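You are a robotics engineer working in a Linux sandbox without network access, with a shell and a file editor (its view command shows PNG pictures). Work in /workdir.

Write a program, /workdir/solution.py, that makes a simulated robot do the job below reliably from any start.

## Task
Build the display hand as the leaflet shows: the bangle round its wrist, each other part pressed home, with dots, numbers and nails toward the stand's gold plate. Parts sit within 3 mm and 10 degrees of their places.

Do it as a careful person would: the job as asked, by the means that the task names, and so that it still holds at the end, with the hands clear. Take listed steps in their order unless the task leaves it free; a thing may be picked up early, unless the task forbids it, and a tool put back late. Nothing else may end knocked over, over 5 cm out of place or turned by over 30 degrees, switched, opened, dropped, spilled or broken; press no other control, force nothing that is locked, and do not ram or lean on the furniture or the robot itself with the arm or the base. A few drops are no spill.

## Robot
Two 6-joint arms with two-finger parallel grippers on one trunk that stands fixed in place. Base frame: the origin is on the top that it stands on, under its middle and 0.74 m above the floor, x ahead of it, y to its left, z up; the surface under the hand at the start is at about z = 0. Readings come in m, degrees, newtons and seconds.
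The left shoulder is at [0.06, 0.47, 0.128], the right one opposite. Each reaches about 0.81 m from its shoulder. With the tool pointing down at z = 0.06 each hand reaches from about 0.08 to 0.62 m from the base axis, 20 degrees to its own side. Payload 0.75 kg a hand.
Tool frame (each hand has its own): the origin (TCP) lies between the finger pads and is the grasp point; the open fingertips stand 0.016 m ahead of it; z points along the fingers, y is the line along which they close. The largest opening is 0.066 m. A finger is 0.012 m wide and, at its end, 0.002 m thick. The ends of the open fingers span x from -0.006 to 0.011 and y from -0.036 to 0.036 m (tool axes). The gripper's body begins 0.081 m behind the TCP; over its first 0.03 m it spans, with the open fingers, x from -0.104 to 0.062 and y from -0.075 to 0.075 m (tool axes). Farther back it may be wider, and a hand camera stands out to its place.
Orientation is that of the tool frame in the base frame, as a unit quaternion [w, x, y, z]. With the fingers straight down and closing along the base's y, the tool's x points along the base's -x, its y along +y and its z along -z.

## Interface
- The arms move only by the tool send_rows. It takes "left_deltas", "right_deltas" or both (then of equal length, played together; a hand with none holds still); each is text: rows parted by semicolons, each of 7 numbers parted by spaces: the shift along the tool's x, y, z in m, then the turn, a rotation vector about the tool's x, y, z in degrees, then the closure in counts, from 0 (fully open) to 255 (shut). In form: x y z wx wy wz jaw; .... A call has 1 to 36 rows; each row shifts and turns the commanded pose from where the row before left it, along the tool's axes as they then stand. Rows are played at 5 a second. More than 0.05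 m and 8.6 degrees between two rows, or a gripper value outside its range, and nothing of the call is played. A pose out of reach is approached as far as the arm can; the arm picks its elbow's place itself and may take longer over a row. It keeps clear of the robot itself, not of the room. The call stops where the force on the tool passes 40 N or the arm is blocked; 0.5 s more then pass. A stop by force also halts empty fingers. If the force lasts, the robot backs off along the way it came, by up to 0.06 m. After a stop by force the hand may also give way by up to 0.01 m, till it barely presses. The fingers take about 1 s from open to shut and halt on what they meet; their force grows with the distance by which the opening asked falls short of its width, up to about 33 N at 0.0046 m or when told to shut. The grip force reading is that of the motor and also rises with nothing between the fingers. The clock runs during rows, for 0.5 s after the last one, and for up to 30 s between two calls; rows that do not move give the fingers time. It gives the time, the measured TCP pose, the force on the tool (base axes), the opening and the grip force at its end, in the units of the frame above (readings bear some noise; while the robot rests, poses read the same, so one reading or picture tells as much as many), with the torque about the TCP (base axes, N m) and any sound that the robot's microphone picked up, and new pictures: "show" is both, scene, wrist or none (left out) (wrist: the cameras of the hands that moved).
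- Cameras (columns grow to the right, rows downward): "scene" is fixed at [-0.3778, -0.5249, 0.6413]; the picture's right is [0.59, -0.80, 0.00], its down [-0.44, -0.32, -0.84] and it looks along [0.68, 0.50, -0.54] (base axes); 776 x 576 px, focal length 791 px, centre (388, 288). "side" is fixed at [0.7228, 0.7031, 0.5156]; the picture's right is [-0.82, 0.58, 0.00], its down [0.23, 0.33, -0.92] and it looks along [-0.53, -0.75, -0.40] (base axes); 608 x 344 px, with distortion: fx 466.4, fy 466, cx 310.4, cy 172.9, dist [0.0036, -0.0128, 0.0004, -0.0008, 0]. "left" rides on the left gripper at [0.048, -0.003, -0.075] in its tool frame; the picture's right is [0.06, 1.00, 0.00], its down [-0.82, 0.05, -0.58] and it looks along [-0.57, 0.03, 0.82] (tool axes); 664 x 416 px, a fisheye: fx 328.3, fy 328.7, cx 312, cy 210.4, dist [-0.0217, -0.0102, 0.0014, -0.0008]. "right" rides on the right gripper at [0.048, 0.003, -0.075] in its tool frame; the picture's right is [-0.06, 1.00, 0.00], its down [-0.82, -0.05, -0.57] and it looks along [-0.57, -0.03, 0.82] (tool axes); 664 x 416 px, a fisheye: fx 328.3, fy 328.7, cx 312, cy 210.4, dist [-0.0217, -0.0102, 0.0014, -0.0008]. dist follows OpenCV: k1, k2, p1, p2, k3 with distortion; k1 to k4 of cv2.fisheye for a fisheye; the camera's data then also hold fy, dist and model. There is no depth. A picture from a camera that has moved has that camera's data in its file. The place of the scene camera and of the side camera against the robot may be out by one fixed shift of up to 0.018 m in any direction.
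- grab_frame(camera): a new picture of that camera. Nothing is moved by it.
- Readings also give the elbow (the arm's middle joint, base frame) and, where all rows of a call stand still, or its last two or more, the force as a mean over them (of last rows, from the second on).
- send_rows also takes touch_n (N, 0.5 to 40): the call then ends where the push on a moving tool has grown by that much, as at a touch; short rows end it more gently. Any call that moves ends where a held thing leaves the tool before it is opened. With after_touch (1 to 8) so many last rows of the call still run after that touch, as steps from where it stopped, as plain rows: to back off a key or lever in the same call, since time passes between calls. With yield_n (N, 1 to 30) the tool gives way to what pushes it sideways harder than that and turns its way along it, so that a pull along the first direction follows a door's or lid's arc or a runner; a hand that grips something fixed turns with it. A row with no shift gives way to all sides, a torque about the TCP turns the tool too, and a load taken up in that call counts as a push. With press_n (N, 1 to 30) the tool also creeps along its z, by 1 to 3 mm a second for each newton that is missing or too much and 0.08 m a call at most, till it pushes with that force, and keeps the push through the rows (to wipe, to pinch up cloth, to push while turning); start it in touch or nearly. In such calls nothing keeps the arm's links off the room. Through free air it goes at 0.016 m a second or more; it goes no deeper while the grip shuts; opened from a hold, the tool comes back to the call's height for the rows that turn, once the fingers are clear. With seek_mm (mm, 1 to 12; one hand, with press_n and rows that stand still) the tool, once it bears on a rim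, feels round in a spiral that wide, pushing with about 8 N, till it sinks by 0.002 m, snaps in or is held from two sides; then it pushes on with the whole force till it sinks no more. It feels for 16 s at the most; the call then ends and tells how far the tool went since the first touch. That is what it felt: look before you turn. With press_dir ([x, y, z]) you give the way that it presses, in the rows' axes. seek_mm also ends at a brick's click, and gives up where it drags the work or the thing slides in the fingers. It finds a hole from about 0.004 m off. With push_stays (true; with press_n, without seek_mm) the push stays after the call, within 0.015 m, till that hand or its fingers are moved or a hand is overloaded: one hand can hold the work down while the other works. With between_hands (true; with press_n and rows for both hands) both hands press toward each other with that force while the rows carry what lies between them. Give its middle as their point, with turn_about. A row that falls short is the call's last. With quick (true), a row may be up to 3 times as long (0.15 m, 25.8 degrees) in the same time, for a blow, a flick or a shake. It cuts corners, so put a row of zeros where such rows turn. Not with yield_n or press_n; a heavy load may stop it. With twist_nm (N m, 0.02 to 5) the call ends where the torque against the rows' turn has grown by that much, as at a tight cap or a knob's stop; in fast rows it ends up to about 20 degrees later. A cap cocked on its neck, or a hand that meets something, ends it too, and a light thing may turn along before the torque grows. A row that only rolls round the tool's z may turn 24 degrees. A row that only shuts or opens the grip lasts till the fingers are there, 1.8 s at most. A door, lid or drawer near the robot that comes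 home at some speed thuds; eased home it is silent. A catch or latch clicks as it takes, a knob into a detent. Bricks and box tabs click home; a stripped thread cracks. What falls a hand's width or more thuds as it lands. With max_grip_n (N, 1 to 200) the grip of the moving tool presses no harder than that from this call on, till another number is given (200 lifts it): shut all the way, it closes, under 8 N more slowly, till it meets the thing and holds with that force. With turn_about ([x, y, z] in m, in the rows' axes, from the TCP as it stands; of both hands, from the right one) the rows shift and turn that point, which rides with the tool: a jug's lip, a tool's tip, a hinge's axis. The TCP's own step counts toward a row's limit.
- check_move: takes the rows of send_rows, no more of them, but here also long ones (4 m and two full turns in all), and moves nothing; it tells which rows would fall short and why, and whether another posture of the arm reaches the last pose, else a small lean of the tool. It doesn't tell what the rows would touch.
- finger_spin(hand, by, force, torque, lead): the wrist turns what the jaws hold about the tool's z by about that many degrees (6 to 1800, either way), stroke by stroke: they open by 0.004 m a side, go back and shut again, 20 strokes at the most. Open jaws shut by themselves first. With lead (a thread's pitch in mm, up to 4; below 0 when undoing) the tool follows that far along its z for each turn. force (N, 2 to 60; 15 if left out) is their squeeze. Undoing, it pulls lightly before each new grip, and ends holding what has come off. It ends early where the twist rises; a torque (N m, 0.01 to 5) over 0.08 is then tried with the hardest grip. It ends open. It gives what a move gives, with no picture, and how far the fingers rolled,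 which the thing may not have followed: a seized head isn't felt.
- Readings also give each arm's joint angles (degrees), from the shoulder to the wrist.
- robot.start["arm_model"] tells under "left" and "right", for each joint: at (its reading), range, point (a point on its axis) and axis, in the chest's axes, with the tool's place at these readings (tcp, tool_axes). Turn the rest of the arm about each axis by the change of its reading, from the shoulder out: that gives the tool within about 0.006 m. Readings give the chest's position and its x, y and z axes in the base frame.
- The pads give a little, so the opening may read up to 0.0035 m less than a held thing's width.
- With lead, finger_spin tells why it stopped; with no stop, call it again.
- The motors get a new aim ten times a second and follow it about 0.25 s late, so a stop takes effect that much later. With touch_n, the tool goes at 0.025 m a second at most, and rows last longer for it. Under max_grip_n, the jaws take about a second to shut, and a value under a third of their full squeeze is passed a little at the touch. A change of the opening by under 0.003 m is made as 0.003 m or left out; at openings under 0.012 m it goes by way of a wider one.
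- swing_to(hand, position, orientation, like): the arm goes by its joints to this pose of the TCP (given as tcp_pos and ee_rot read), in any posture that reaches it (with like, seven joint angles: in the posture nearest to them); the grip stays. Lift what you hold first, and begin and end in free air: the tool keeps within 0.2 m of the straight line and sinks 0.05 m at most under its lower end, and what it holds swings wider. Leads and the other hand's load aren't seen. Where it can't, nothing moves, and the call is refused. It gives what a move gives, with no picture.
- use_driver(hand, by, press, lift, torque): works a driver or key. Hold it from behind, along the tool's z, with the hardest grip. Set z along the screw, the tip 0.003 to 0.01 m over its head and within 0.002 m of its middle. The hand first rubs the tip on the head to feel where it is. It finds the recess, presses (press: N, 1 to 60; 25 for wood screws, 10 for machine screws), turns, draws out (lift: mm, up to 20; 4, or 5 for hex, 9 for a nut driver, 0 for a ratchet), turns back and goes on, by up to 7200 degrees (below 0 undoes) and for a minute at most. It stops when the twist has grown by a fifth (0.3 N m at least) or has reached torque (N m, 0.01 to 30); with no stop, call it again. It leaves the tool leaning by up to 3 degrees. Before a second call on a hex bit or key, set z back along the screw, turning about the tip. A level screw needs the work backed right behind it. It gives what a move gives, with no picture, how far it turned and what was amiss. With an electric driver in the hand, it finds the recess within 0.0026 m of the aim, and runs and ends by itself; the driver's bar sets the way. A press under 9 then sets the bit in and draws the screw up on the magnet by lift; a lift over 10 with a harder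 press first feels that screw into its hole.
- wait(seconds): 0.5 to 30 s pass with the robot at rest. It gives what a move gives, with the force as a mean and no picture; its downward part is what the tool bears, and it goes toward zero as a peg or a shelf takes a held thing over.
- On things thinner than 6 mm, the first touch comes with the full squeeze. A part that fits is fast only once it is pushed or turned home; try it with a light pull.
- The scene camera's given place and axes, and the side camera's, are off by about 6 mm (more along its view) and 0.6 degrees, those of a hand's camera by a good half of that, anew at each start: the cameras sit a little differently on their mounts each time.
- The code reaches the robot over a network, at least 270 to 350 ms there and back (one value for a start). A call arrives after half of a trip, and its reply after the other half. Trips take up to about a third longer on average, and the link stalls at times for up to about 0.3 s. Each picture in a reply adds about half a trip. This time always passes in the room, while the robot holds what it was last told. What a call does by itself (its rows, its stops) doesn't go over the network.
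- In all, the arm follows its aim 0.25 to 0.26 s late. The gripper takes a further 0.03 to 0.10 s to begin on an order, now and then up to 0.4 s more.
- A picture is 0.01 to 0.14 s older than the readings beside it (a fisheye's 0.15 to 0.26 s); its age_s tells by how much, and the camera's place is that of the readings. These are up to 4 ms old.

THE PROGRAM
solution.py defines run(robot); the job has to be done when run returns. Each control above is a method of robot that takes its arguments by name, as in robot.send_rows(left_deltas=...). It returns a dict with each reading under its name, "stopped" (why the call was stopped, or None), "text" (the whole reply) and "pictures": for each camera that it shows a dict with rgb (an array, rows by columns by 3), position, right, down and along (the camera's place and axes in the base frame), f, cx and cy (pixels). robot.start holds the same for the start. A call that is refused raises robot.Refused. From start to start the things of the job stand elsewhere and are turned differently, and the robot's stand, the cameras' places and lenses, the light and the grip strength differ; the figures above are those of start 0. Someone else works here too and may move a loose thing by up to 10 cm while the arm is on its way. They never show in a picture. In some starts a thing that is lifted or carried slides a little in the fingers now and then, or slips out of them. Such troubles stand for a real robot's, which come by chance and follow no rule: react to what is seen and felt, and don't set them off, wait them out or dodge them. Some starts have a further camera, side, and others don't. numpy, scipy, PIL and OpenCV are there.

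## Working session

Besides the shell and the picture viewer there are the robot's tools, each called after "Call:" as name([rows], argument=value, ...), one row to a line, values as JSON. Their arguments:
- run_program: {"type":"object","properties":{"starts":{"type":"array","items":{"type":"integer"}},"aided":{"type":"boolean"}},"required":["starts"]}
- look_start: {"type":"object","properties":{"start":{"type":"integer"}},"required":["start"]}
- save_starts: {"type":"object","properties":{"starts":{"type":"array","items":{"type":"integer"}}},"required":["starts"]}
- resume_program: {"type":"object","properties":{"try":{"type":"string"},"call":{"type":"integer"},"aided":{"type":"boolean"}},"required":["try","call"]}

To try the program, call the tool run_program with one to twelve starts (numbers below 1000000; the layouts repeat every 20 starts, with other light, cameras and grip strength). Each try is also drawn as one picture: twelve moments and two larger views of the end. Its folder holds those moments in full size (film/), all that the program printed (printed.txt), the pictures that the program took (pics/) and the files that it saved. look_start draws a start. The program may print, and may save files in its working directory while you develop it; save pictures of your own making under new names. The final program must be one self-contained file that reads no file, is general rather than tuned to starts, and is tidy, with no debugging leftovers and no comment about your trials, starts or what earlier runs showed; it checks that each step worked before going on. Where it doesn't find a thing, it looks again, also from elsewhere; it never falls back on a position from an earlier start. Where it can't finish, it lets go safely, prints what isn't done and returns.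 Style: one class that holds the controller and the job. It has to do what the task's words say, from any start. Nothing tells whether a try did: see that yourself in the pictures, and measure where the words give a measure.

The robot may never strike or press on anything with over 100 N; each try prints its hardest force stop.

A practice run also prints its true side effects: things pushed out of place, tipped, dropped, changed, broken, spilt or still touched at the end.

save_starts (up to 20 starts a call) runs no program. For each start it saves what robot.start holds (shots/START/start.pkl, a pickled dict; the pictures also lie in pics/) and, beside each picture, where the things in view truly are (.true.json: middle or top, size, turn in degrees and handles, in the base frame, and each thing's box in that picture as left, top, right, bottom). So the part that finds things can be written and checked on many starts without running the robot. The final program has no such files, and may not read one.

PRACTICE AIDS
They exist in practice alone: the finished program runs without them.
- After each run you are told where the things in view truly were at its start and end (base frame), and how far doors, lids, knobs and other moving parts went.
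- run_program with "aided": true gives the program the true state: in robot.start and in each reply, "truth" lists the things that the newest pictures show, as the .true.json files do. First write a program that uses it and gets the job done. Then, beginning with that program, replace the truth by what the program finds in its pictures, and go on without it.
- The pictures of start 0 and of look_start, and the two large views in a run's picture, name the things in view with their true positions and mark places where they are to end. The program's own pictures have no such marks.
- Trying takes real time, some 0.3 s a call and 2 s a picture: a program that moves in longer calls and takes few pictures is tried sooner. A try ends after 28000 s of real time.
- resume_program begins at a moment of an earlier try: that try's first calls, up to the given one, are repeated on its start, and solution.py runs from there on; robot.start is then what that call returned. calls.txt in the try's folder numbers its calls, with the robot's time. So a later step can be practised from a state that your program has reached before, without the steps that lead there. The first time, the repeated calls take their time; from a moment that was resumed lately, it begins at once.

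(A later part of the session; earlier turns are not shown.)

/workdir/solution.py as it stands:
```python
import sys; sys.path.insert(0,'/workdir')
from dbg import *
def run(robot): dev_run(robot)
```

```bash
cd /workdir && ls && cat make.sh final.sh stub.sh && wc -l src/*.py
```

```text
__pycache__
ba.py
ba1.py
ba2.py
cm.py
collect.py
crop.py
dbg.py
dbg017.py
dev.py
e1.py
e10.py
e11.py
e2.py
e3.py
e4.py
e5.py
e6.py
e7.py
e8.py
e9.py
ed.py
exp1.py
fake.py
final.sh
fk.sh
fk2.py
ins.py
jaw.py
jl.py
kin.py
lk.py
make.sh
mdl0.py
mdl1.py
mont.py
notes.py
nr.py
nt.sh
om.py
p008.pkl
pics
pk.py
prog.py
prog007.py
prog014.py
prog015.py
prog016.py
prog017.py
prog018.py
prog027.py
prog028.py
prog032.py
prog033.py
rect.py
replay.py
rp.py
runs
shots
sm.py
snap.py
snap3.py
snap4.py
snap5.py
sol021.py
solution.py
src
src027
src032
src_old
start0
stub.sh
t1.py
t10.py
t11.py
t12.py
t13.py
t14.py
t15.py
t16.py
t17.py
t18.py
t19.py
t2.py
t20.py
t21.py
t22.py
t23.py
t24.py
t25.py
t26.py
t27.py
t28.py
t29.py
t3.py
t30.py
t31.py
t32.py
t33.py
t34.py
t35.py
t36.py
t37.py
t38.py
t39.py
t4.py
t40.py
t41.py
t5.py
t50.py
t51.py
t52.py
t6.py
t60.py
t61.py
t62.py
t63.py
t64.py
t65.py
t66.py
t67.py
t68.py
t69.py
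t7.py
t70.py
t71.py
t72.py
t73.py
t74.py
t75.py
t76.py
t77.py
t8.py
t9.py
tl.py
tr.py
unwrap.py
v
vis.py
x1.py
x1.sh
x2.py
x3.py
x3.sh
x3stub.sh
x4.py
cd /workdir && cat src/*.py > prog.py
cd /workdir && sh make.sh && grep -v '#dbg$' prog.py > solution.py && python3 -m pyflakes solution.py 2>/dev/null; python3 -c "import solution" && wc solution.py
cd /workdir && sh make.sh && printf "import sys; sys.path.insert(0,'/workdir')\nfrom dbg import *\ndef run(robot): dev_run(robot)\n" > solution.py
   203 src/a_geom.py
   282 src/b_models.py
   306 src/c_vision.py
    25 src/d_misc.py
   590 src/e_core.py
   208 src/f_find.py
   112 src/f_iplan.py
   254 src/f_job.py
    80 src/g_main.py
  2060 total
```

```bash
cd /workdir && cat src/f_job.py
```

```text
    # ------------------------------------------------------------ taking and carrying

    def approach(self, name, grasp):
        """Takes the empty jaws to a pose on a part, with one more look at it on the way."""
        jaws, over = self.arm.jaws, frame(UP * 9 * MM)
        self.snapped = False
        self.shunned.append(self.pose(name) @ grasp)
        way = inverse(self.pose(name)) @ self.outside(over @ self.pose(name) @ grasp)[::-1]
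        self.travel(self.pose(name) @ way[0])
        self.look(name)
        self.stake_out()
        goal = self.pose(name) @ grasp
        self.go(*self.pose(name) @ way, over @ goal)
        self.dip(self.arm.asked)
        self.settle(jaws, over @ goal, 1 * MM)
        self.sink(jaws, goal[2, 3] - 1.2 * MM * (name == "bangle"), 6 * MM)
        self.note('  at', step_to(goal, self.pose(jaws)) / U, 'q', self.arm.joints / DEG)  #dbg
        if np.abs(step_to(self.pose(jaws), goal)[:3]).max() > (3 if stands(self.pose(name)) else 5.5) * MM:
            raise RuntimeError("the jaws do not get to it")
        self.shunned.pop()

    def take(self, name, grasp):
        """Shuts the jaws on a part."""
        arm, width = self.arm, self.move.width
        arm.opening = width + 2 * SPARE[self.parts[name].kind][0]
        self.approach(name, grasp)
        self.grip(0.0)
        self.note('gripped', '%.1f' % (arm.width / MM), 'want %.1f' % (width / MM), 'F', arm.force, step_to(grasp, self.pose(arm.jaws, name)) / U)  #dbg
        if not -3.5 * MM < arm.width - width < 2.5 * MM:
            self.misses += [self.pose(name)] * (arm.width < 0.4 * width)
            self.lose(name)
            raise RuntimeError("the jaws missed it")
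        held, rates = self.between(arm.jaws, name)
        unsure = np.diag([0, 0, 0, 0, 0, rates[5] @ self.cov @ rates[5]])
        held[1, 3] -= (held @ grasp @ frame(PINCH))[1, 3]
        self.load = name
        self.place(name, arm.jaws, held, unsure)
        self.loosen(name, self.in_jaws(name, doubt(0.7, 0.3, 0.9, 5 if name == "bangle" else 0.8, 1.5, 1)))

    def pick(self, name):
        self.move = self.plan(name)
        while self.move.arm is not self.arm:
            self.use(self.move.arm)
            self.move = self.plan(name)
        self.spin(name, yaw_of(inverse(self.pose(name)) @ self.move.stops[0].pose))
        try:
            self.take(name, self.move.grasp)
        except RuntimeError:
            if not self.arm.anchored:  # after a knock its place has to be seen anew
                self.lose(name)
            raise
        lifted = shifted(self.pose(self.arm.jaws), UP * LIFT)
        self.go(lifted, *self.outside(lifted))
        self.look()

    def target(self, goal):
        """The pose for the held part at a goal. The bangle keeps the slant it has in the jaws."""
        if self.load != "bangle":
            return goal
        slant, pinch = self.move.grasp @ self.pose(self.load, self.arm.jaws), apply(self.move.grasp, PINCH)
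        return goal @ shifted(slant, pinch - apply(slant, pinch))

    def way_in(self, goal):
        """Poses that lead the jaws from free air to where the held part is at a goal."""
        there = self.target(goal) @ self.pose(self.arm.jaws, self.load)
        return self.outside(there)[::-1] + [there]

    def carry(self, goal):
        way = self.way_in(goal)
        self.note('  way', [(p[:3, 3] - way[-1][:3, 3]) / MM for p in way[:-1]])  #dbg
        self.travel(way[0])
        self.go(*way)

    def set_down(self, name, rest):
        """Stands the held part down gently and draws back. Where it then is has to be seen anew."""
        self.shunned.append(rest @ self.move.grasp)
        self.carry(shifted(rest, UP * (LIFT + GAP)))
        self.shunned.pop()
        self.dip(self.arm.asked)
        self.settle(name, self.target(shifted(rest, UP * LIFT)), (0.55 if name in DIGITS else 2) * MM)
        self.sink(name, self.target(rest)[2, 3] - 6 * MM, 3 * MM)
        self.note('  down', step_to(self.target(rest), self.pose(name)) / U, 'F', self.arm.force)  #dbg
        if name in DIGITS and apart(self.pose(name), rest) > 6 * MM:
            raise RuntimeError("it does not go back into its tray")
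        for pose in tipping(self.parts[name], rest, self.pose(self.arm.jaws, name)):
            self.go(pose)
        self.lose(name)
        self.grip(self.move.width + 2 * SPARE[self.parts[name].kind][0])
        self.withdraw()

    def put_back(self, name):
        hold = Record(arm=self.arm, grasp=self.move.grasp, width=self.move.width, cost=0, stops=[])
        move = self.cheapest(name, self.via(name, [hold], self.free_rests(name)))
        if move is None:
            raise RuntimeError("there is no place to set it down")
        self.set_down(name, move.stops[0].pose)

    def showing_pose(self, name, entry):
        """A pose near the entry from which the camera sees much of the held part and of its host."""
        arm, host = self.arm, self.parts[name].host
        bulk, cloud = self.load_of(0), self.obstacles(name)
        mount, held = (self.pose(key, arm.jaws) for key in (arm.camera, name))

        def worth(pose):
            if self.reaches(arm, pose) is None or clearance(pose, bulk, cloud) < ROOM:
                return -1
            back = inverse(pose @ mount)
            scene = {key: (self.parts[key].shape, back @ self.pose(key)) for key in ["stand"] + self.built}
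            scene[name] = (self.parts[name].shape, back @ pose @ held)
            return np.prod([10 + len(outline(arm.view, *scene[key], [scene[other] for other in scene
                                                                     if other != key]).cue)
                            for key in (name, host)])

        return max([entry] + [shifted(entry, (0.03 * np.cos(a), 0.03 * np.sin(a), 0.005))
                              for a in np.arange(8) * np.pi / 4], key=worth)

    def check_hold(self):
        """Looks at the work and at the held part, which may both have shifted. True unless it is askew."""
        self.loosen("stand", doubt(0.4, 0.4, 0, 0, 0, 0.3))
        return self.load not in self.look("stand")

    def bring(self, name):
        """Takes the held part to hover over its seat, with a good look at both on the way."""
        height = self.parts[name].depth + 2 * GAP
        self.travel(self.showing_pose(name, self.way_in(self.seat(name, height))[0]))
        self.check_hold()
        self.carry(self.seat(name, height))

    # ------------------------------------------------------------ fitting

    def proud(self, name):
        """How far a part stands off its seat."""
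        return (inverse(self.seat(name)) @ self.pose(name))[2, 3]

    def insert(self, name):
        """Sets a hovering part gently onto its seat and pushes. From a rim it lifts and aims anew.
        A finger may have twisted in the jaws, which then has to be told from its peg."""
        arm, part = self.arm, self.parts[name]
        hovering, entered = arm.asked, max(part.depth - 4.5 * MM, 6.6 * MM)
        spacing = np.array([2.2, 1.5] if name == "palm" else [1.2, 1.2]) * MM
        for count, (x, y, turn) in enumerate(AIMS):
            if count in (1, 4, 6):
                self.withdraw()
                if name in DIGITS:
                    self.loosen(name, doubt(0, 0, 0, 0, 0, count + 1))
                self.bring(name)
                hovering = arm.asked
            self.dip(hovering)
            if not self.check_hold() and count and part.kind == "nail":
                break
            aim = np.mean(self.felt[part.host], 0) + spacing * (x, y)
            goal = self.seat(name, part.depth + GAP) @ upright(*aim, 0, turn * DEG)
            self.settle(name, goal, 0.55 * MM)
            self.dbg_truth(name)  #dbg
            hovering = arm.asked
            self.sink(name, self.seat(name)[2, 3], 3 * MM)
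            reached = step_to(self.seat(name), self.pose(name))[:2]
            self.note('  sunk', step_to(self.seat(name), self.pose(name)) / U, 'F', arm.force)  #dbg
            if not self.snapped: self.dbg_truth(name)  #dbg
            if self.snapped or np.linalg.norm(reached - aim) < 1.1 * MM or self.proud(name) < entered:
                limit = entered if count < 2 else max(entered, part.depth - 2.2 * MM)
                self.push(name, goal, lambda: not -2.5 * MM < self.proud(name) < limit)
            if not self.snapped and self.proud(name) < entered:
                askew = name in self.look() and part.kind == "nail"
                self.dbg_truth(name, False)  #dbg
                if not askew and self.proud(name) < (3.5 * MM if part.kind == "nail" else entered):
                    return
            if self.snapped:
                self.felt[part.host].append(reached)
                return
            self.dip(hovering)
        self.shunned.append(self.seat(name) @ self.move.grasp)
        raise RuntimeError("it does not go onto its seat")

    def lower(self, name):
        """Threads the hovering bangle over the wrist and sets it down on the stand."""
        self.dip(self.arm.asked)
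        self.check_hold()
        for start, end in ((self.parts[name].depth + GAP, 46 * MM), (46 * MM, 0.5 * MM)):
            self.settle(name, self.target(self.seat(name, start)), 1 * MM)
            self.sink(name, self.target(self.seat(name, end))[2, 3], 6 * MM)
        self.note('  sunk', step_to(self.target(self.seat(name)), self.pose(name)) / U, 'F', self.arm.force)  #dbg
        if self.pose(name)[2, 3] > self.target(self.seat(name, 20 * MM))[2, 3]:
            raise RuntimeError("it does not go over the wrist")

    def perch(self, name):
        """Enters a part as let go on its seat, where it sits loosely unless it has snapped."""
        part = self.parts[name]
        if name == "bangle":
            self.place(name, part.host, part.seat, doubt(1.5, 3, 0.7, 1, 1, 1))
        elif self.snapped:
            self.place(name, part.host, part.seat, doubt(0.3, 0.3, 0.4, 0.5, 0.5, 1.5))
        else:
            self.place(name, part.host, shifted(part.seat, UP * 3 * MM), doubt(0.7, 0.7, 2.5, 3, 3, 3))

    def release(self, name):
        """Lets go of a part on its seat, draws back and looks how it sits."""
        part, pose, cloud = self.parts[name], self.pose(self.arm.jaws), self.obstacles()
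        self.load = None
        self.grip(max(part.width + 2 * (SPARE[part.kind][1] + np.array([0, 1, 2, 3.5]) * MM),
                      key=lambda width: clearance(pose, self.bulk(width), cloud)))
        self.perch(name)
        self.loosen("stand", doubt(1.5, 1.5, 0, 0, 0, 1.5))
        self.withdraw()
        self.look("stand")
        self.note('seated', name, step_to(self.seat(name), self.pose(name)) / U, self.snapped)  #dbg

    def reach_down(self, name, height, azimuths):
        """Sets the jaws' tips on a part's axis, at a height on it, as upright as they reach."""
        arm = self.arm
        bulk, cloud = self.bulk(arm.opening), self.obstacles(name)
        for tilt, azimuth in product((0, 6, 12, 19, 26), azimuths):
            grasp = frame(UP * height) @ pointing(azimuth * DEG, tilt * DEG) @ frame(-TIPS)
            pose = self.pose(name) @ grasp
            joints = self.reaches(arm, shifted(pose, UP * 20 * MM))
            if joints is not None and joints[2] > 35 * DEG and self.way_out(arm, pose, bulk, cloud):
                return self.approach(name, grasp)
        raise RuntimeError("its top is out of reach")

    def centre(self, name):
        """Spreads the jaws inside the bangle till it lies evenly round the wrist."""
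        for within in (1.1 * MM, 1.6 * MM, 2 * MM):
            self.note('  bangle at', step_to(self.seat(name), self.pose(name)) / U)  #dbg
            if np.all(np.abs(step_to(self.seat(name), self.pose(name))[1:3]) < (within, 2 * MM)):
                return
            self.arm.opening = 45 * MM
            self.reach_down("wrist", 5 * MM, (0, 180))
            self.grip(51 * MM)
            self.grip(45 * MM)
            self.perch(name)
            self.loosen("stand", doubt(1, 1, 0, 0, 0, 1))
            self.withdraw()
            self.look(name)

    def tamp(self, name):
        """Presses again on a part that has not snapped: on its top, or a nail with a new, higher grip.
        If that won't do, it is to be taken off."""
        part, jaws = self.parts[name], self.arm.jaws
        if part.kind == "nail":
            self.take(name, shifted(self.move.grasp, UP * 6 * MM))
            self.push(name, self.pose(name), lambda: self.proud(name) < -6 * MM)
            self.release(name)
        else:
            self.arm.opening, top = 0.0, part.shape.cloud[:, 2].max()
            self.reach_down(name, top + 2 * MM, range(0, 360, 30))
            self.sink(jaws, self.pose(jaws)[2, 3] - 10 * MM, 3 * MM)
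            self.push(name, self.pose(name), lambda: self.pose(jaws, name)[2, 3] < top + 10 * MM)
            self.withdraw()
        if not self.snapped:
            self.hang(name, None)
            self.strayed[name] = self.pose(name)
            raise RuntimeError("it has not snapped home")
        self.perch(name)
```

```bash
cd /workdir && cat src/e_core.py
```

```text
# ---------------------------------------------------------------- the job

ROOM = 15 * MM
WOBBLE = doubt(0.4, 0.4, 0.4, 0.15, 0.15, 0.15)
SHAPE_ERROR = doubt(0.15, 0.15, 0.2, 0.25, 0.25, 0.4)
GAP = 6 * MM  # over a seat's mouth, where a part is lined up; it arrives twice as high
# The jaws' play on each side before the grip and after it.
SPARE = {"wrist": (7 * MM, 3 * MM), "bangle": (3.5 * MM, 2.2 * MM), "palm": (5.5 * MM, 4 * MM),
         "finger": (6 * MM, 2.5 * MM), "nail": (6 * MM, 2.5 * MM)}
LIFT = 17 * MM
# Where a part is aimed, try after try: steps along its x and y, and a turn in degrees.
AIMS = ((0, 0, 0), (0, 0, 0), (-1, 0, 0), (1, 0, 0), (0, 0, -6), (0, 0, 6), (0, 1, 0), (0, -1, 0))
U = np.array([MM] * 3 + [DEG] * 3)  #dbg
TRUNK = np.concatenate([oval(z, radius, x=x, corners=16) for z, radius, x in (
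    (20, 47, 0), (50, 47, 0), (80, 40, 0), (110, 30, -5), (150, 25, -15), (190, 25, -25))]) * MM


class Builder:
    def __init__(self, robot):
        self.robot = robot
        self.parts = part_list()
        self.arms = {}
        self.nodes = {}
        self.cov = np.zeros((0, 0))
        self.found = set()
        self.last_seen = {}
        self.homes = {}  # where the parts were set out
        self.strayed = {}  # where parts were when they got lost
        self.bounds = np.array([0.35, 0.3, 0.35])  # of the work: ahead, to the left, to the right
        self.shunned = []  # poses of the jaws that have led to nothing
        self.misses = []  # places where a part was thought to be but could not be had
        self.felt = {name: [np.zeros(2)] for name in self.parts}  # how far off a part's seats turned out
        self.built = []
        self.move = self.load = None
        self.snapped = False
        for hand in ("left", "right"):
            self.set_up(hand, robot.start)

    def set_up(self, hand, start):
        chain = chain_of(start, hand)
        arm = self.arm = self.arms[hand] = Record(
            hand=hand, side=1 if hand == "left" else -1, jaws=hand + " jaws", camera=hand + " camera",
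            chain=chain, joints=chain.rest, before=chain.rest, bias=np.zeros(6), anchored=False,
            rising=LAG_RISING.copy(), falling=LAG_FALLING.copy(), opening=OPENING,
            mount=inverse(tool_reading(start, hand)) @ camera_reading(start["pictures"][hand]))
        self.place(hand + " base", None, chain.shoulder, doubt(4, 4, 2, 0.5, 0.5, 0.5))
        self.place(hand + " joints", hand + " base", None, np.diag(JOINT_ERROR ** 2))
        self.place(hand + " tool", hand + " joints", np.eye(4), WOBBLE)
        self.place(arm.camera, hand + " tool", arm.mount, doubt(3.5, 3.5, 3.5, 0.5, 0.5, 0.5))
        self.place(arm.jaws, hand + " tool", frame((1.05 * MM, 0.15 * MM, -0.27 * MM)),
                   doubt(0.4, 0.4, 0.4, 0.25, 0.25, 0.25))
        self.take_in(start)

    # ------------------------------------------------------------ where things are

    def place(self, name, parent, pose, spread):
        """Enters a frame afresh, with its pose on its parent and the doubt about that."""
        if name not in self.nodes:
            self.nodes[name] = Record(slot=slice(len(self.cov), len(self.cov) + 6))
            self.cov = np.pad(self.cov, (0, 6))
        node = self.nodes[name]
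        node.parent, node.pose = parent, pose
        self.cov[node.slot] = self.cov[:, node.slot] = 0
        self.cov[node.slot, node.slot] = spread

    def loosen(self, name, spread):
        slot = self.nodes[name].slot
        self.cov[slot, slot] += spread

    def trace(self, name):
        """A frame's pose in the room, and its steps for each unknown of the filter."""
        if name is None:
            return np.eye(4), np.zeros((6, len(self.cov)))
        node = self.nodes[name]
        pose, own = node.pose, np.eye(6)
        if pose is None:
            arm = self.arms[name.split()[0]]
            pose, own = forward(arm.chain, arm.joints + arm.bias)
        above, rates = self.trace(node.parent)
        rates = adjoint(inverse(pose)) @ rates
        rates[:, node.slot] += own
        return above @ pose, rates

    def between(self, origin, name):
        """The same as seen from another frame."""
        (start, start_rates), (end, end_rates) = self.trace(origin), self.trace(name)
        pose = inverse(start) @ end
        return pose, end_rates - adjoint(inverse(pose)) @ start_rates

    def pose(self, name, origin=None):
        return self.between(origin, name)[0]

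    def hang(self, name, parent):
        """Lets a frame ride on another one from now on."""
        node = self.nodes[name]
        change = np.eye(len(self.cov))
        node.pose, change[node.slot] = self.between(parent, name)
        node.parent = parent
        self.cov = change @ self.cov @ change.T

    def spin(self, name, angle):
        """Turns the frame of a thing that looks alike both ways about its own z."""
        node, turn = self.nodes[name], upright(0, 0, 0, angle)
        node.pose = node.pose @ turn
        self.cov[node.slot] = adjoint(inverse(turn)) @ self.cov[node.slot]
        self.cov[:, node.slot] = self.cov[:, node.slot] @ adjoint(inverse(turn)).T

    def fuse(self, origin, name, fit, error=SHAPE_ERROR):
        """Takes in a measurement of one frame's pose as seen from another."""
        done = np.zeros(len(self.cov))
        for _ in range(2):
            pose, rates = self.between(origin, name)
            spread = rates @ self.cov @ rates.T + error
            gain = self.cov @ rates.T @ np.linalg.inv(np.eye(6) + fit.info @ spread)
            change = gain @ (fit.pull + fit.info @ (step_to(pose, fit.at) + rates @ done)) - done
            done += change
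            for key, node in self.nodes.items():
                if node.pose is None:
                    self.arms[key.split()[0]].bias += change[node.slot]
                else:
                    node.pose = moved(node.pose, change[node.slot])
        self.cov -= gain @ fit.info @ rates @ self.cov
        self.cov = (self.cov + self.cov.T) / 2

    def known(self):
        """The parts whose places are known: those found, unless what they sit on is lost."""
        return [name for name in self.parts
                if name in self.found and ("stand" in self.found or name not in self.built)]

    # ------------------------------------------------------------ looking

    def photograph(self):
        arm = self.arm
        picture = self.robot.grab_frame(camera=arm.hand)["pictures"][arm.hand]
        self.stand_at(camera_reading(picture) @ inverse(arm.mount))
        view = view_of(picture)
        view.camera = arm.camera
        self.dbg_view(view, picture)  #dbg
        fit = None if self.load else self.fitted(view, arm.jaws, shape=jaw_edges(arm.width))
        if fit is not None and fit.quality > 0.5:
            self.fuse(view.camera, arm.jaws, fit)
        jaws = self.pose(arm.jaws, view.camera)
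        for side in (1, -1):
            corners = project(view, apply(jaws, jaw_shadow(arm.width, side)))
            cv2.fillPoly(view.hidden, [corners.round().astype(np.int32)], 1)
        arm.view = view
        return view

    def in_the_way(self, view, name):
        others = set(self.known() + self.built * (name == "stand")) - {name}
        return [(self.parts[other].shape, self.pose(other, view.camera)) for other in others]

    def aspect(self, view, name):
        """The view in which a part shows best: a big one that has strayed may lie on the bare wood."""
        loose = name in self.strayed and (name not in self.found or self.nodes[name].parent is None)
        return flushed(view) if loose and name in ("wrist", "palm") else view

    def fitted(self, view, name, slack=0, shape=None):
        """Matches a thing where it is expected, allowing for some more doubt than the filter has."""
        pose, rates = self.between(view.camera, name)
        return match(view, shape or self.parts[name].shape, pose,
                     rates @ self.cov @ rates.T + SHAPE_ERROR + slack,
                     [] if shape else self.in_the_way(view, name))

    def slack(self, name):
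        """How a loose thing may have shifted unnoticed: in the jaws, on its seat or on the table."""
        parent = self.nodes[name].parent
        if parent is None:
            tipped = 3 if name in self.strayed and name != "stand" else 0.5
            return levelled(self.pose(name), doubt(5, 5, tipped, tipped, tipped, 5))
        if parent in self.parts:
            return doubt(3, 3, 3, 4, 4, 0) if name == "bangle" else doubt(0.3, 0.3, 4, 1, 1, 0)
        if self.parts[name].kind == "nail":
            return doubt(0.5, 0.5, 5, 1.5, 1.5, 1.5)
        if self.parts[name].kind == "finger":
            return doubt(0, 0, 5, 0, 0, 1.5) + self.in_jaws(name, doubt(0.5, 0.3, 0, 1, 4, 0))
        return self.in_jaws(name, doubt(3, 0.3, 4, 3 if name == "bangle" else 1, 7, 4))

    def in_jaws(self, name, spread):
        """A doubt given along the jaws' axes at their tips, as a doubt about the held part."""
        carry = adjoint(inverse(self.nodes[name].pose) @ frame(PINCH))
        return carry @ spread @ carry.T

    def see(self, view, name):
        """True if a part shows about where it is expected, False if not, None if it is out of sight."""
        view = self.aspect(view, name)
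        fit = self.fitted(view, name)
        if fit is not None and fit.quality < 0.8 and (name not in self.built or name == "bangle"):
            other = self.fitted(view, name, self.slack(name))
            if other is not None and other.count > 35 and other.quality > max(fit.quality + 0.12, 0.58):
                self.note('  shifted', name, '%.2f -> %.2f' % (fit.quality, other.quality), step_to(self.pose(name, view.camera), other.pose) / U)  #dbg
                self.loosen(name, self.slack(name))
                fit = other
        self.dbg_fit(view, name, fit)  #dbg
        if fit is not None and fit.quality > 0.5:
            self.fuse(view.camera, name, fit)
            return True
        return None if fit is None or fit.count < 30 else False

    def see_held(self, view, name):
        """Where a held part's foot doesn't stand out, the rest tells only how far up or down it is."""
        shape, pose = self.parts[name].shape, self.pose(name, view.camera)
        plain, whole = (len(outline(view, shape, pose, others).cue)
                        for others in (self.in_the_way(view, name), []))
        if plain >= 0.8 * whole:
            self.loosen(name, self.in_jaws(name, doubt(0.4, 0.1, 0.4, 0.3, 0.8, 0.4)))
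            return self.see(view, name)
        fit = self.fitted(view, name, doubt(0, 0, 5, 0, 0, 0))
        self.dbg_fit(view, name, fit)  #dbg
        if fit is None or fit.quality <= 0.55:
            return None if fit is None or fit.count < 30 else False
        slid = step_to(pose, fit.pose)[2]
        if abs(slid) > 1.8 * MM:
            self.note('  slid', name, '%.1f' % (slid / MM))  #dbg
            self.nodes[name].pose = self.nodes[name].pose @ frame(UP * slid)
        return True

    def look(self, needed=None):
        """Updates all that the hand's camera sees, and returns the parts that fail to show."""
        view = self.photograph()
        absent = [name for name in self.known()
                  if (self.see_held if name == self.load else self.see)(view, name) is False]
        if needed in absent:
            self.lose(needed)
            self.found -= {name for name in absent if self.nodes[name].parent is None}
            raise RuntimeError(f"the {needed} is not where it was")
        return absent

    def lose(self, name):
        self.last_seen[name] = self.strayed[name] = self.pose(name)
        self.found.discard(name)
        if name == self.load:
            self.load = None

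    # ------------------------------------------------------------ moving

    def stand_at(self, tool):
        """Notes the arm's pose. Part of its error is new after a move, the more the longer that was."""
        arm, node = self.arm, self.nodes[self.arm.hand + " tool"]
        joints = backward(arm.chain, inverse(arm.chain.shoulder) @ tool, arm.joints)
        if joints is None:
            return
        kept = np.exp(-np.linalg.norm(joints - arm.before))
        node.pose = moved(np.eye(4), kept * step_to(np.eye(4), node.pose))
        self.cov[node.slot] *= kept
        self.cov[:, node.slot] *= kept
        self.cov[node.slot, node.slot] += (1 - kept ** 2) * WOBBLE
        arm.joints = arm.before = joints

    def take_in(self, reply):
        arm = self.arm
        arm.joints = np.array(reply[arm.hand + "_joint angles"])[JOINTS] * DEG
        arm.width = reply[arm.hand + "_width"]
        arm.force = np.array(reply[arm.hand + "_wrist_force"])
        self.snapped |= "snap" in (reply.get("heard") or "")
        self.stand_at(tool_reading(reply, arm.hand))
        if reply["stopped"] or not arm.anchored:
            arm.asked, arm.anchored = arm.joints, False
        if reply["stopped"] or reply.get("heard"): self.note('  !', (reply["stopped"] or '')[:90], reply.get("heard"), 'F', arm.force, 'w %.1f' % (arm.width / MM))  #dbg
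        if self.load and arm.width < 0.4 * self.move.width:
            self.lose(self.load)
            raise RuntimeError("it slipped out of the jaws")

    def jaws_at(self, arm, joints):
        base, tool, jaws = (self.nodes[f"{arm.hand} {key}"].pose for key in ("base", "tool", "jaws"))
        return base @ forward(arm.chain, joints + arm.bias)[0] @ tool @ jaws

    def joints_for(self, arm, pose, seed=None):
        """The readings at which the jaws truly stand at a pose; None if that is out of reach."""
        base, tool, jaws = (self.nodes[f"{arm.hand} {key}"].pose for key in ("base", "tool", "jaws"))
        joints = backward(arm.chain, inverse(base) @ pose @ inverse(tool @ jaws),
                          None if seed is None else seed + arm.bias)
        return None if joints is None else joints - arm.bias

    def reaches(self, arm, pose, seed=None):
        joints = self.joints_for(arm, pose, seed)
        return joints if allowed(arm.chain, joints) else None

    def anchor(self, asked):
        """Gives a joint command outright. Rows only add to it, and their small errors add up too."""
        arm = self.arm
        tool = arm.chain.shoulder @ forward(arm.chain, asked)[0]
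        reply = self.robot.swing_to(
            hand=arm.hand, position=tool[:3, 3].tolist(), like=np.insert(asked / DEG, 2, 0).tolist(),
            orientation=np.roll(Rotation.from_matrix(tool[:3, :3]).as_quat(), 1).tolist())
        arm.asked, arm.anchored = asked, True
        self.take_in(reply)

    def relaxed(self):
        """The command that just holds the arm where it is."""
        arm = self.arm
        return arm.joints + heft(arm.chain, arm.joints) * (arm.rising + arm.falling) / 2

    def send(self, commands, **options):
        """Plays joint commands as rows, with the jaws at the arm's opening."""
        arm = self.arm
< truncated lines 297-309 >
...s(**{arm.hand + "_deltas": "; ".join(rows[first:first + 36])},
                                         **options)
            self.take_in(reply)
            if reply["stopped"]:
                return False
        return True

    def drive(self, path):
        """Follows a path of joint angles through free air. Each command leads its joint by what
        friction and weight take from it, and that lead is learned from long moves."""
        arm = self.arm
        lead = np.clip((arm.asked - arm.joints) / heft(arm.chain, arm.joints), arm.falling, arm.rising)
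        last, run, commands = arm.joints, np.zeros(6), []
        for joints in path:
            step = (joints - last) * (np.abs(joints - last) > 0.015 * DEG)
            last, run = last + step, run * (run * step >= 0) + step
            lead = np.select([run > 0, run < 0], [arm.rising, arm.falling], lead)
            commands.append(joints + lead * heft(arm.chain, joints))
        self.play(commands)
        self.dbg_lag(run)  #dbg
        lag = (arm.asked - arm.joints) / heft(arm.chain, arm.joints)
        for known, side in ((arm.rising, 1), (arm.falling, -1)) if arm.anchored else ():
            known += (side * run > 2 * DEG) * 0.3 * np.clip(lag - known, -0.6 * DEG, 0.6 * DEG)

    def play(self, commands):
        if not self.send(list(commands) + [commands[-1]]):
            raise RuntimeError("the hand met something")

    def eased(self, start, end):
        """Shares of a move from rest to rest, one for each row."""
        step = step_to(start, end)
        rows = 1 + int(1.5 * max(np.linalg.norm(step[:3]) / 0.012, np.linalg.norm(step[3:]) / (7 * DEG)))
        return (1 - np.cos(np.linspace(0, np.pi, rows + 1)[1:])) / 2

    def line(self, poses):
        """Joint angles that take the jaws in straight lines through poses."""
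        joints, start, path = self.arm.joints, self.pose(self.arm.jaws), []
        for end in poses:
            for share in self.eased(start, end):
                joints = self.joints_for(self.arm, moved(start, share * step_to(start, end)), joints)
                if joints is None:
                    raise RuntimeError("a move leads out of reach")
                path.append(joints)
            start = end
        return path

    def go(self, *poses):
        self.drive(self.line(poses))

    def altered(self, command, motion):
        """A joint command after a rigid motion of the jaws in the room."""
        command = self.joints_for(self.arm, motion @ self.jaws_at(self.arm, command), command)
        if command is None:
            raise RuntimeError("a move leads out of reach")
        return command

    def dip(self, command):
        """Rises over a command and comes down on it. The joints stick and slip by millimetres, but
        when they always come from the same side they always stop equally far from their command."""
        outward = self.pose(self.arm.jaws)[:3, 3] - self.arm.chain.shoulder[:3, 3]
        axes = np.array([UP, unit(np.cross(UP, outward))]) * MM
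        self.play([self.altered(command, frame(shift @ axes)) for shift in np.array(
            [(5, 0), (10, 3), (10, 5), (10, 5), (7.5, 3), (5, 1), (2.5, 0), (0, 0)])])

    def settle(self, name, goal, within):
        """After a dip, dips again till a frame that rides on the jaws has stopped at a pose. The
        shoulder sticks most, so the last millimetres are made up by leaning the wrist a little."""
        for _ in range(8):
            pose = self.pose(name)
            miss, turn = goal[:3, 3] - pose[:3, 3], pose[:3, :3] @ step_to(pose, goal)[3:]
            self.note('  miss', name, miss / MM, turn / DEG)  #dbg
            level = abs(miss[2]) < 2.5 * MM
            if np.hypot(*miss[:2]) < within and level and np.abs(turn).max() < 1.3 * DEG:
                return
            shift = miss * (0.85, 0.85, 0 if level else 0.7)
            lever = pose[:3, 3] - apply(self.pose(self.arm.jaws), WRIST)
            lean = np.cross(lever, shift * (1, 1, 0)) / (lever @ lever)
            motion = frame(pose[:3, 3] + shift, lean if np.abs(turn - lean).max() < DEG else turn)
            self.dip(self.altered(self.arm.asked, motion @ frame(-pose[:3, 3])))

    def sink(self, name, level, pace):
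        """Goes on down after a dip till a frame has reached a height or is held up."""
        arm, stalls = self.arm, 0
        for _ in range(30):
            height = self.pose(name)[2, 3]
            if height < level + 1 * MM or stalls > (1.7 * pace if arm.force[2] < 14 else 0) or self.snapped:
                return
            step = np.clip(0.6 * (height - level), 1.3 * MM, pace)
            self.play([self.altered(arm.asked, frame(-UP * step * share)) for share in (0.5, 1)])
            stalls = stalls + step if height - self.pose(name)[2, 3] < 0.25 * step else 0

    def bend(self, arm, joints, point):
        """What the joint commands must lead by for each newton of push straight down at a point."""
        tool, rates = forward(arm.chain, joints + arm.bias)
        tool = self.nodes[arm.hand + " base"].pose @ tool
        spot = inverse(tool) @ frame(point)
        return -(adjoint(inverse(spot)) @ rates)[2] / STIFFNESS

    def push(self, name, goal, hopeless):
        """Presses a part down, harder and harder till it snaps home, then eases off. Pushed aslant it
        would jam, so the wrist leans against any drift of the jaws."""
        arm, force = self.arm, 0
        aim = apply(self.pose(arm.jaws), PINCH) + (goal - self.pose(name))[:3, 3] / 2
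        for count in range(15):
            wrist, pinch = apply(self.pose(arm.jaws), [WRIST, PINCH])
            lever, miss = pinch - wrist, (aim - pinch) * (1, 1, 0)
            if self.snapped or force > 40 or np.linalg.norm(miss) > 4 * MM or count and hopeless():
                break
            more = 4.5 * (np.linalg.norm(miss) < 1.3 * MM)
            force += more
            command = self.altered(arm.asked, frame(wrist, np.cross(lever, miss) / (lever @ lever))
                                   @ frame(-wrist)) + more * self.bend(arm, arm.joints, pinch)
            if not self.send([(arm.asked + command) / 2, command, command]):
                break
            self.note('  push', step_to(self.seat(name), self.pose(name)) / U, 'F', arm.force, 'w %.1f' % (arm.width / MM), force, 'off %.1f' % (np.hypot(*(aim - apply(self.pose(arm.jaws), PINCH))[:2]) / MM))  #dbg
        if arm.anchored:
            self.play(np.linspace(arm.asked, self.relaxed(), 4)[1:])

    def grip(self, opening):
        arm = self.arm
        arm.opening = opening
        self.send([arm.asked])

    # ------------------------------------------------------------ keeping clear

    def obstacles(self, without=None):
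        """Points on the robot's trunk and on all parts; a lost one counts where it was last seen."""
        self.last_seen.update({name: self.pose(name) for name in self.known()})
        return np.concatenate([TRUNK] + [apply(pose, self.parts[name].shape.cloud)
                                         for name, pose in self.last_seen.items() if name != without])

    def beyond(self, points):
        """How far points lie outside the space over the work, where other things may stand."""
        (x, y, z), (ahead, left, right) = np.transpose(points), self.bounds
        aside = np.maximum(y - left, -y - right)
        return np.max([np.minimum(x - z / 3 - ahead, 0.28 - z), 0 * z,
                       np.min([aside, 0.08 + 0.7 * aside - z, 0.17 - z], 0)], 0)

    def stake_out(self):
        """Notes where the parts were set out. The work reaches a little past those places."""
        for name in self.known():
            if self.nodes[name].parent is None and name not in self.strayed:
                self.homes[name] = self.pose(name)
                x, y, _ = apply(self.homes[name], self.parts[name].shape.cloud).T
                self.bounds = np.maximum(self.bounds, np.max([x, y, -y], 1) + 0.055)

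    def bulk(self, width, name=None, held=None):
        """The convex bodies that move with the jaws, each with its pose on them."""
        bodies = [(hull, np.eye(4)) for hull in gripper_hulls(width)]
        if name:
            bodies += [(hull, held) for _, hull in self.parts[name].shape.hulls]
        return bodies

    def load_of(self, width):
        """The same for the hand as it is: with what it holds, or else with the jaws at a width."""
        if self.load is None:
            return self.bulk(width)
        return self.bulk(self.move.width, self.load, self.pose(self.load, self.arm.jaws))

    def way_out(self, arm, pose, bulk, cloud):
        """Poses that lead the jaws in straight lines from this one into free air; None if none do.
        Straight up is best, but a deep slot is rather left sideways."""
        joints = self.reaches(arm, pose)
        if joints is None:
            return None
        least = min(clearance(pose, bulk, cloud) - 1 * MM, 2.5 * MM)
        homeward = arm.chain.shoulder[:3, 3] - pose[:3, 3]
        around = sorted(unit(np.array([(np.cos(a), np.sin(a), 0.3) for a in np.arange(24) * np.pi / 12])),
                        key=lambda way: -way @ homeward)

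        def free(start):
            return clearance(start, bulk, cloud) >= least and self.reaches(arm, start, joints) is not None

        def leave(start, way, longest, floor, points):
            for distance in np.arange(4, longest + 1, 4) * MM:
                there = shifted(start, way * distance)
                room = clearance(there, bulk, points)
                if room < floor:
                    return None
                if room >= ROOM:
                    return there if self.reaches(arm, there, joints) is not None else None
            return None

        there = leave(pose, UP, 52, least, cloud)
        if there is not None:
            return [there]
        starts = list(takewhile(free, (shifted(pose, UP * rise * MM) for rise in range(0, 60, 4))))
        taller = np.r_[cloud, cloud + UP * 4 * MM]  # going sideways, the arm may sag
        for start in starts[3::3] + starts[:1]:
            for floor in (max(clearance(start, bulk, taller) - 0.5 * MM, least), least):
                for way in around + [UP, -pose[:3, 2]]:
                    there = leave(start, way, 96, floor, taller)
                    if there is not None:
                        return [start, there]
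        return None

    def wriggle(self, pose, wanted):
        """Poses that lead on from this one, each by the small move that gains the jaws most room."""
        arm, random, way = self.arm, np.random.default_rng(0), [pose]
        bulk, cloud = self.load_of(arm.opening), self.obstacles(self.load)
        while len(way) < 20 and clearance(way[-1], bulk, cloud) < wanted:
            steps = unit(random.normal(size=(60, 6))) * ([6 * MM] * 3 + [3 * DEG] * 3)
            options = [moved(way[-1], step) for step in steps]
            way.append(max([option for option in options if self.reaches(arm, option) is not None],
                           key=lambda option: clearance(option, bulk, cloud) + 0.3 * option[2, 3],
                           default=way[-1]))
        return way

    def outside(self, pose):
        """The way out from a pose for the jaws as they are."""
        arm = self.arm
        way = self.way_out(arm, pose, self.load_of(arm.opening), self.obstacles(self.load))
        return way or self.wriggle(pose, ROOM)

    def travel(self, goal):
        """Moves through free air to a pose of the jaws, round whatever stands between."""
        arm = self.arm
        if not arm.anchored:
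            self.anchor(self.relaxed())
        bulk, cloud = self.load_of(max(arm.width, arm.opening)), self.obstacles(self.load)
        ends = [(self.pose(arm.jaws), arm.joints), (goal, self.reaches(arm, goal))]
        if ends[1][1] is None:
            raise RuntimeError("a place is out of reach")
        least = min([clearance(pose, bulk, cloud) for pose, _ in ends] + [ROOM]) - 2 * MM
        outmost = max(self.beyond(apply(pose, EXTREMES)).max() for pose, _ in ends)
        detours = []
        for pose, joints in ends:
            home = unit((arm.chain.shoulder[:3, 3] - pose[:3, 3]) * (1, 1, 0))
            axes = np.array([home, np.cross(UP, home), UP]) * MM
            stops = [self.reaches(arm, shifted(pose, shift @ axes), joints) for shift in np.array([
                (0, 0, 30), (0, 0, 70), (0, 0, 130), (60, 0, 30), (110, 0, 70), (30, 80, 20),
                (30, -80, 20), (100, 100, 30), (100, -100, 30)])]
            detours.append([joints] + [stop for stop in stops if stop is not None])
        routes = [(arm.joints, first, second, ends[1][1]) for first, second in product(*detours)]
        routes.sort(key=lambda route: np.linalg.norm(np.diff(route, axis=0)[:, :3], axis=1).sum())
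        free = {}

        def passes(joints, spare):
            pose = self.jaws_at(arm, joints)
            return (self.beyond(apply(pose, EXTREMES)).max() < outmost + 10 * MM
                    and clearance(pose, bulk, cloud) >= least + spare
                    and forearm_clears(arm.chain, joints, cloud))

        def leg_is_free(leg, start, end, spare):
            key = (leg, start.tobytes(), end.tobytes())
            if key not in free:
                steps = 2 + int(np.abs((end - start) * (1, 1, 1, 0.4, 0.4, 0.2)).max() / (1.2 * DEG))
                free[key] = all(passes(start + share * (end - start), 4 * spare * min(share, 1 - share, 0.25))
                                for share in np.linspace(0, 1, steps))
            return free[key]

        for route in routes:
            legs = list(zip(route, route[1:]))
            spare = min(15 * MM, np.abs(route[2] - route[1])[:3].max() * 0.03)
            if all(leg_is_free(k, *legs[k], spare * (k == 1)) for k in (0, 2, 1)):
                break
        else:
            raise RuntimeError("no free way")
        path, care = [], 2.5 if outmost or self.load else 1.4
        for start, end in legs:
            if np.any(start != end):
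                rows = 2 + int(care * np.abs((end - start) / (5, 6, 7, 8, 8, 8)).max() / DEG)
                path += [start + (end - start) * (1 - np.cos(a)) / 2
                         for a in np.linspace(0, np.pi, rows + 1)[1:]]
        self.drive(path)
        arrived = np.abs(arm.asked - arm.joints).max() < 6 * DEG
        self.anchor(arm.asked if arrived else self.relaxed())

    def withdraw(self):
        self.go(*self.outside(self.pose(self.arm.jaws)))

    def park(self):
        self.travel(frame((0.25, 0.31 * self.arm.side, 0.22)) @ pointing(-30 * self.arm.side * DEG))

    def use(self, arm):
        """Lets an arm work, once the other one is out of its way. It takes its bearings on the stand."""
        if arm is not self.arm:
            self.park()
            self.arm = arm
            if "stand" in self.found:
                self.vantage(self.pose("stand")[:3, 3] + UP * 58 * MM, 0.3, 30, -55 * arm.side * DEG)
```

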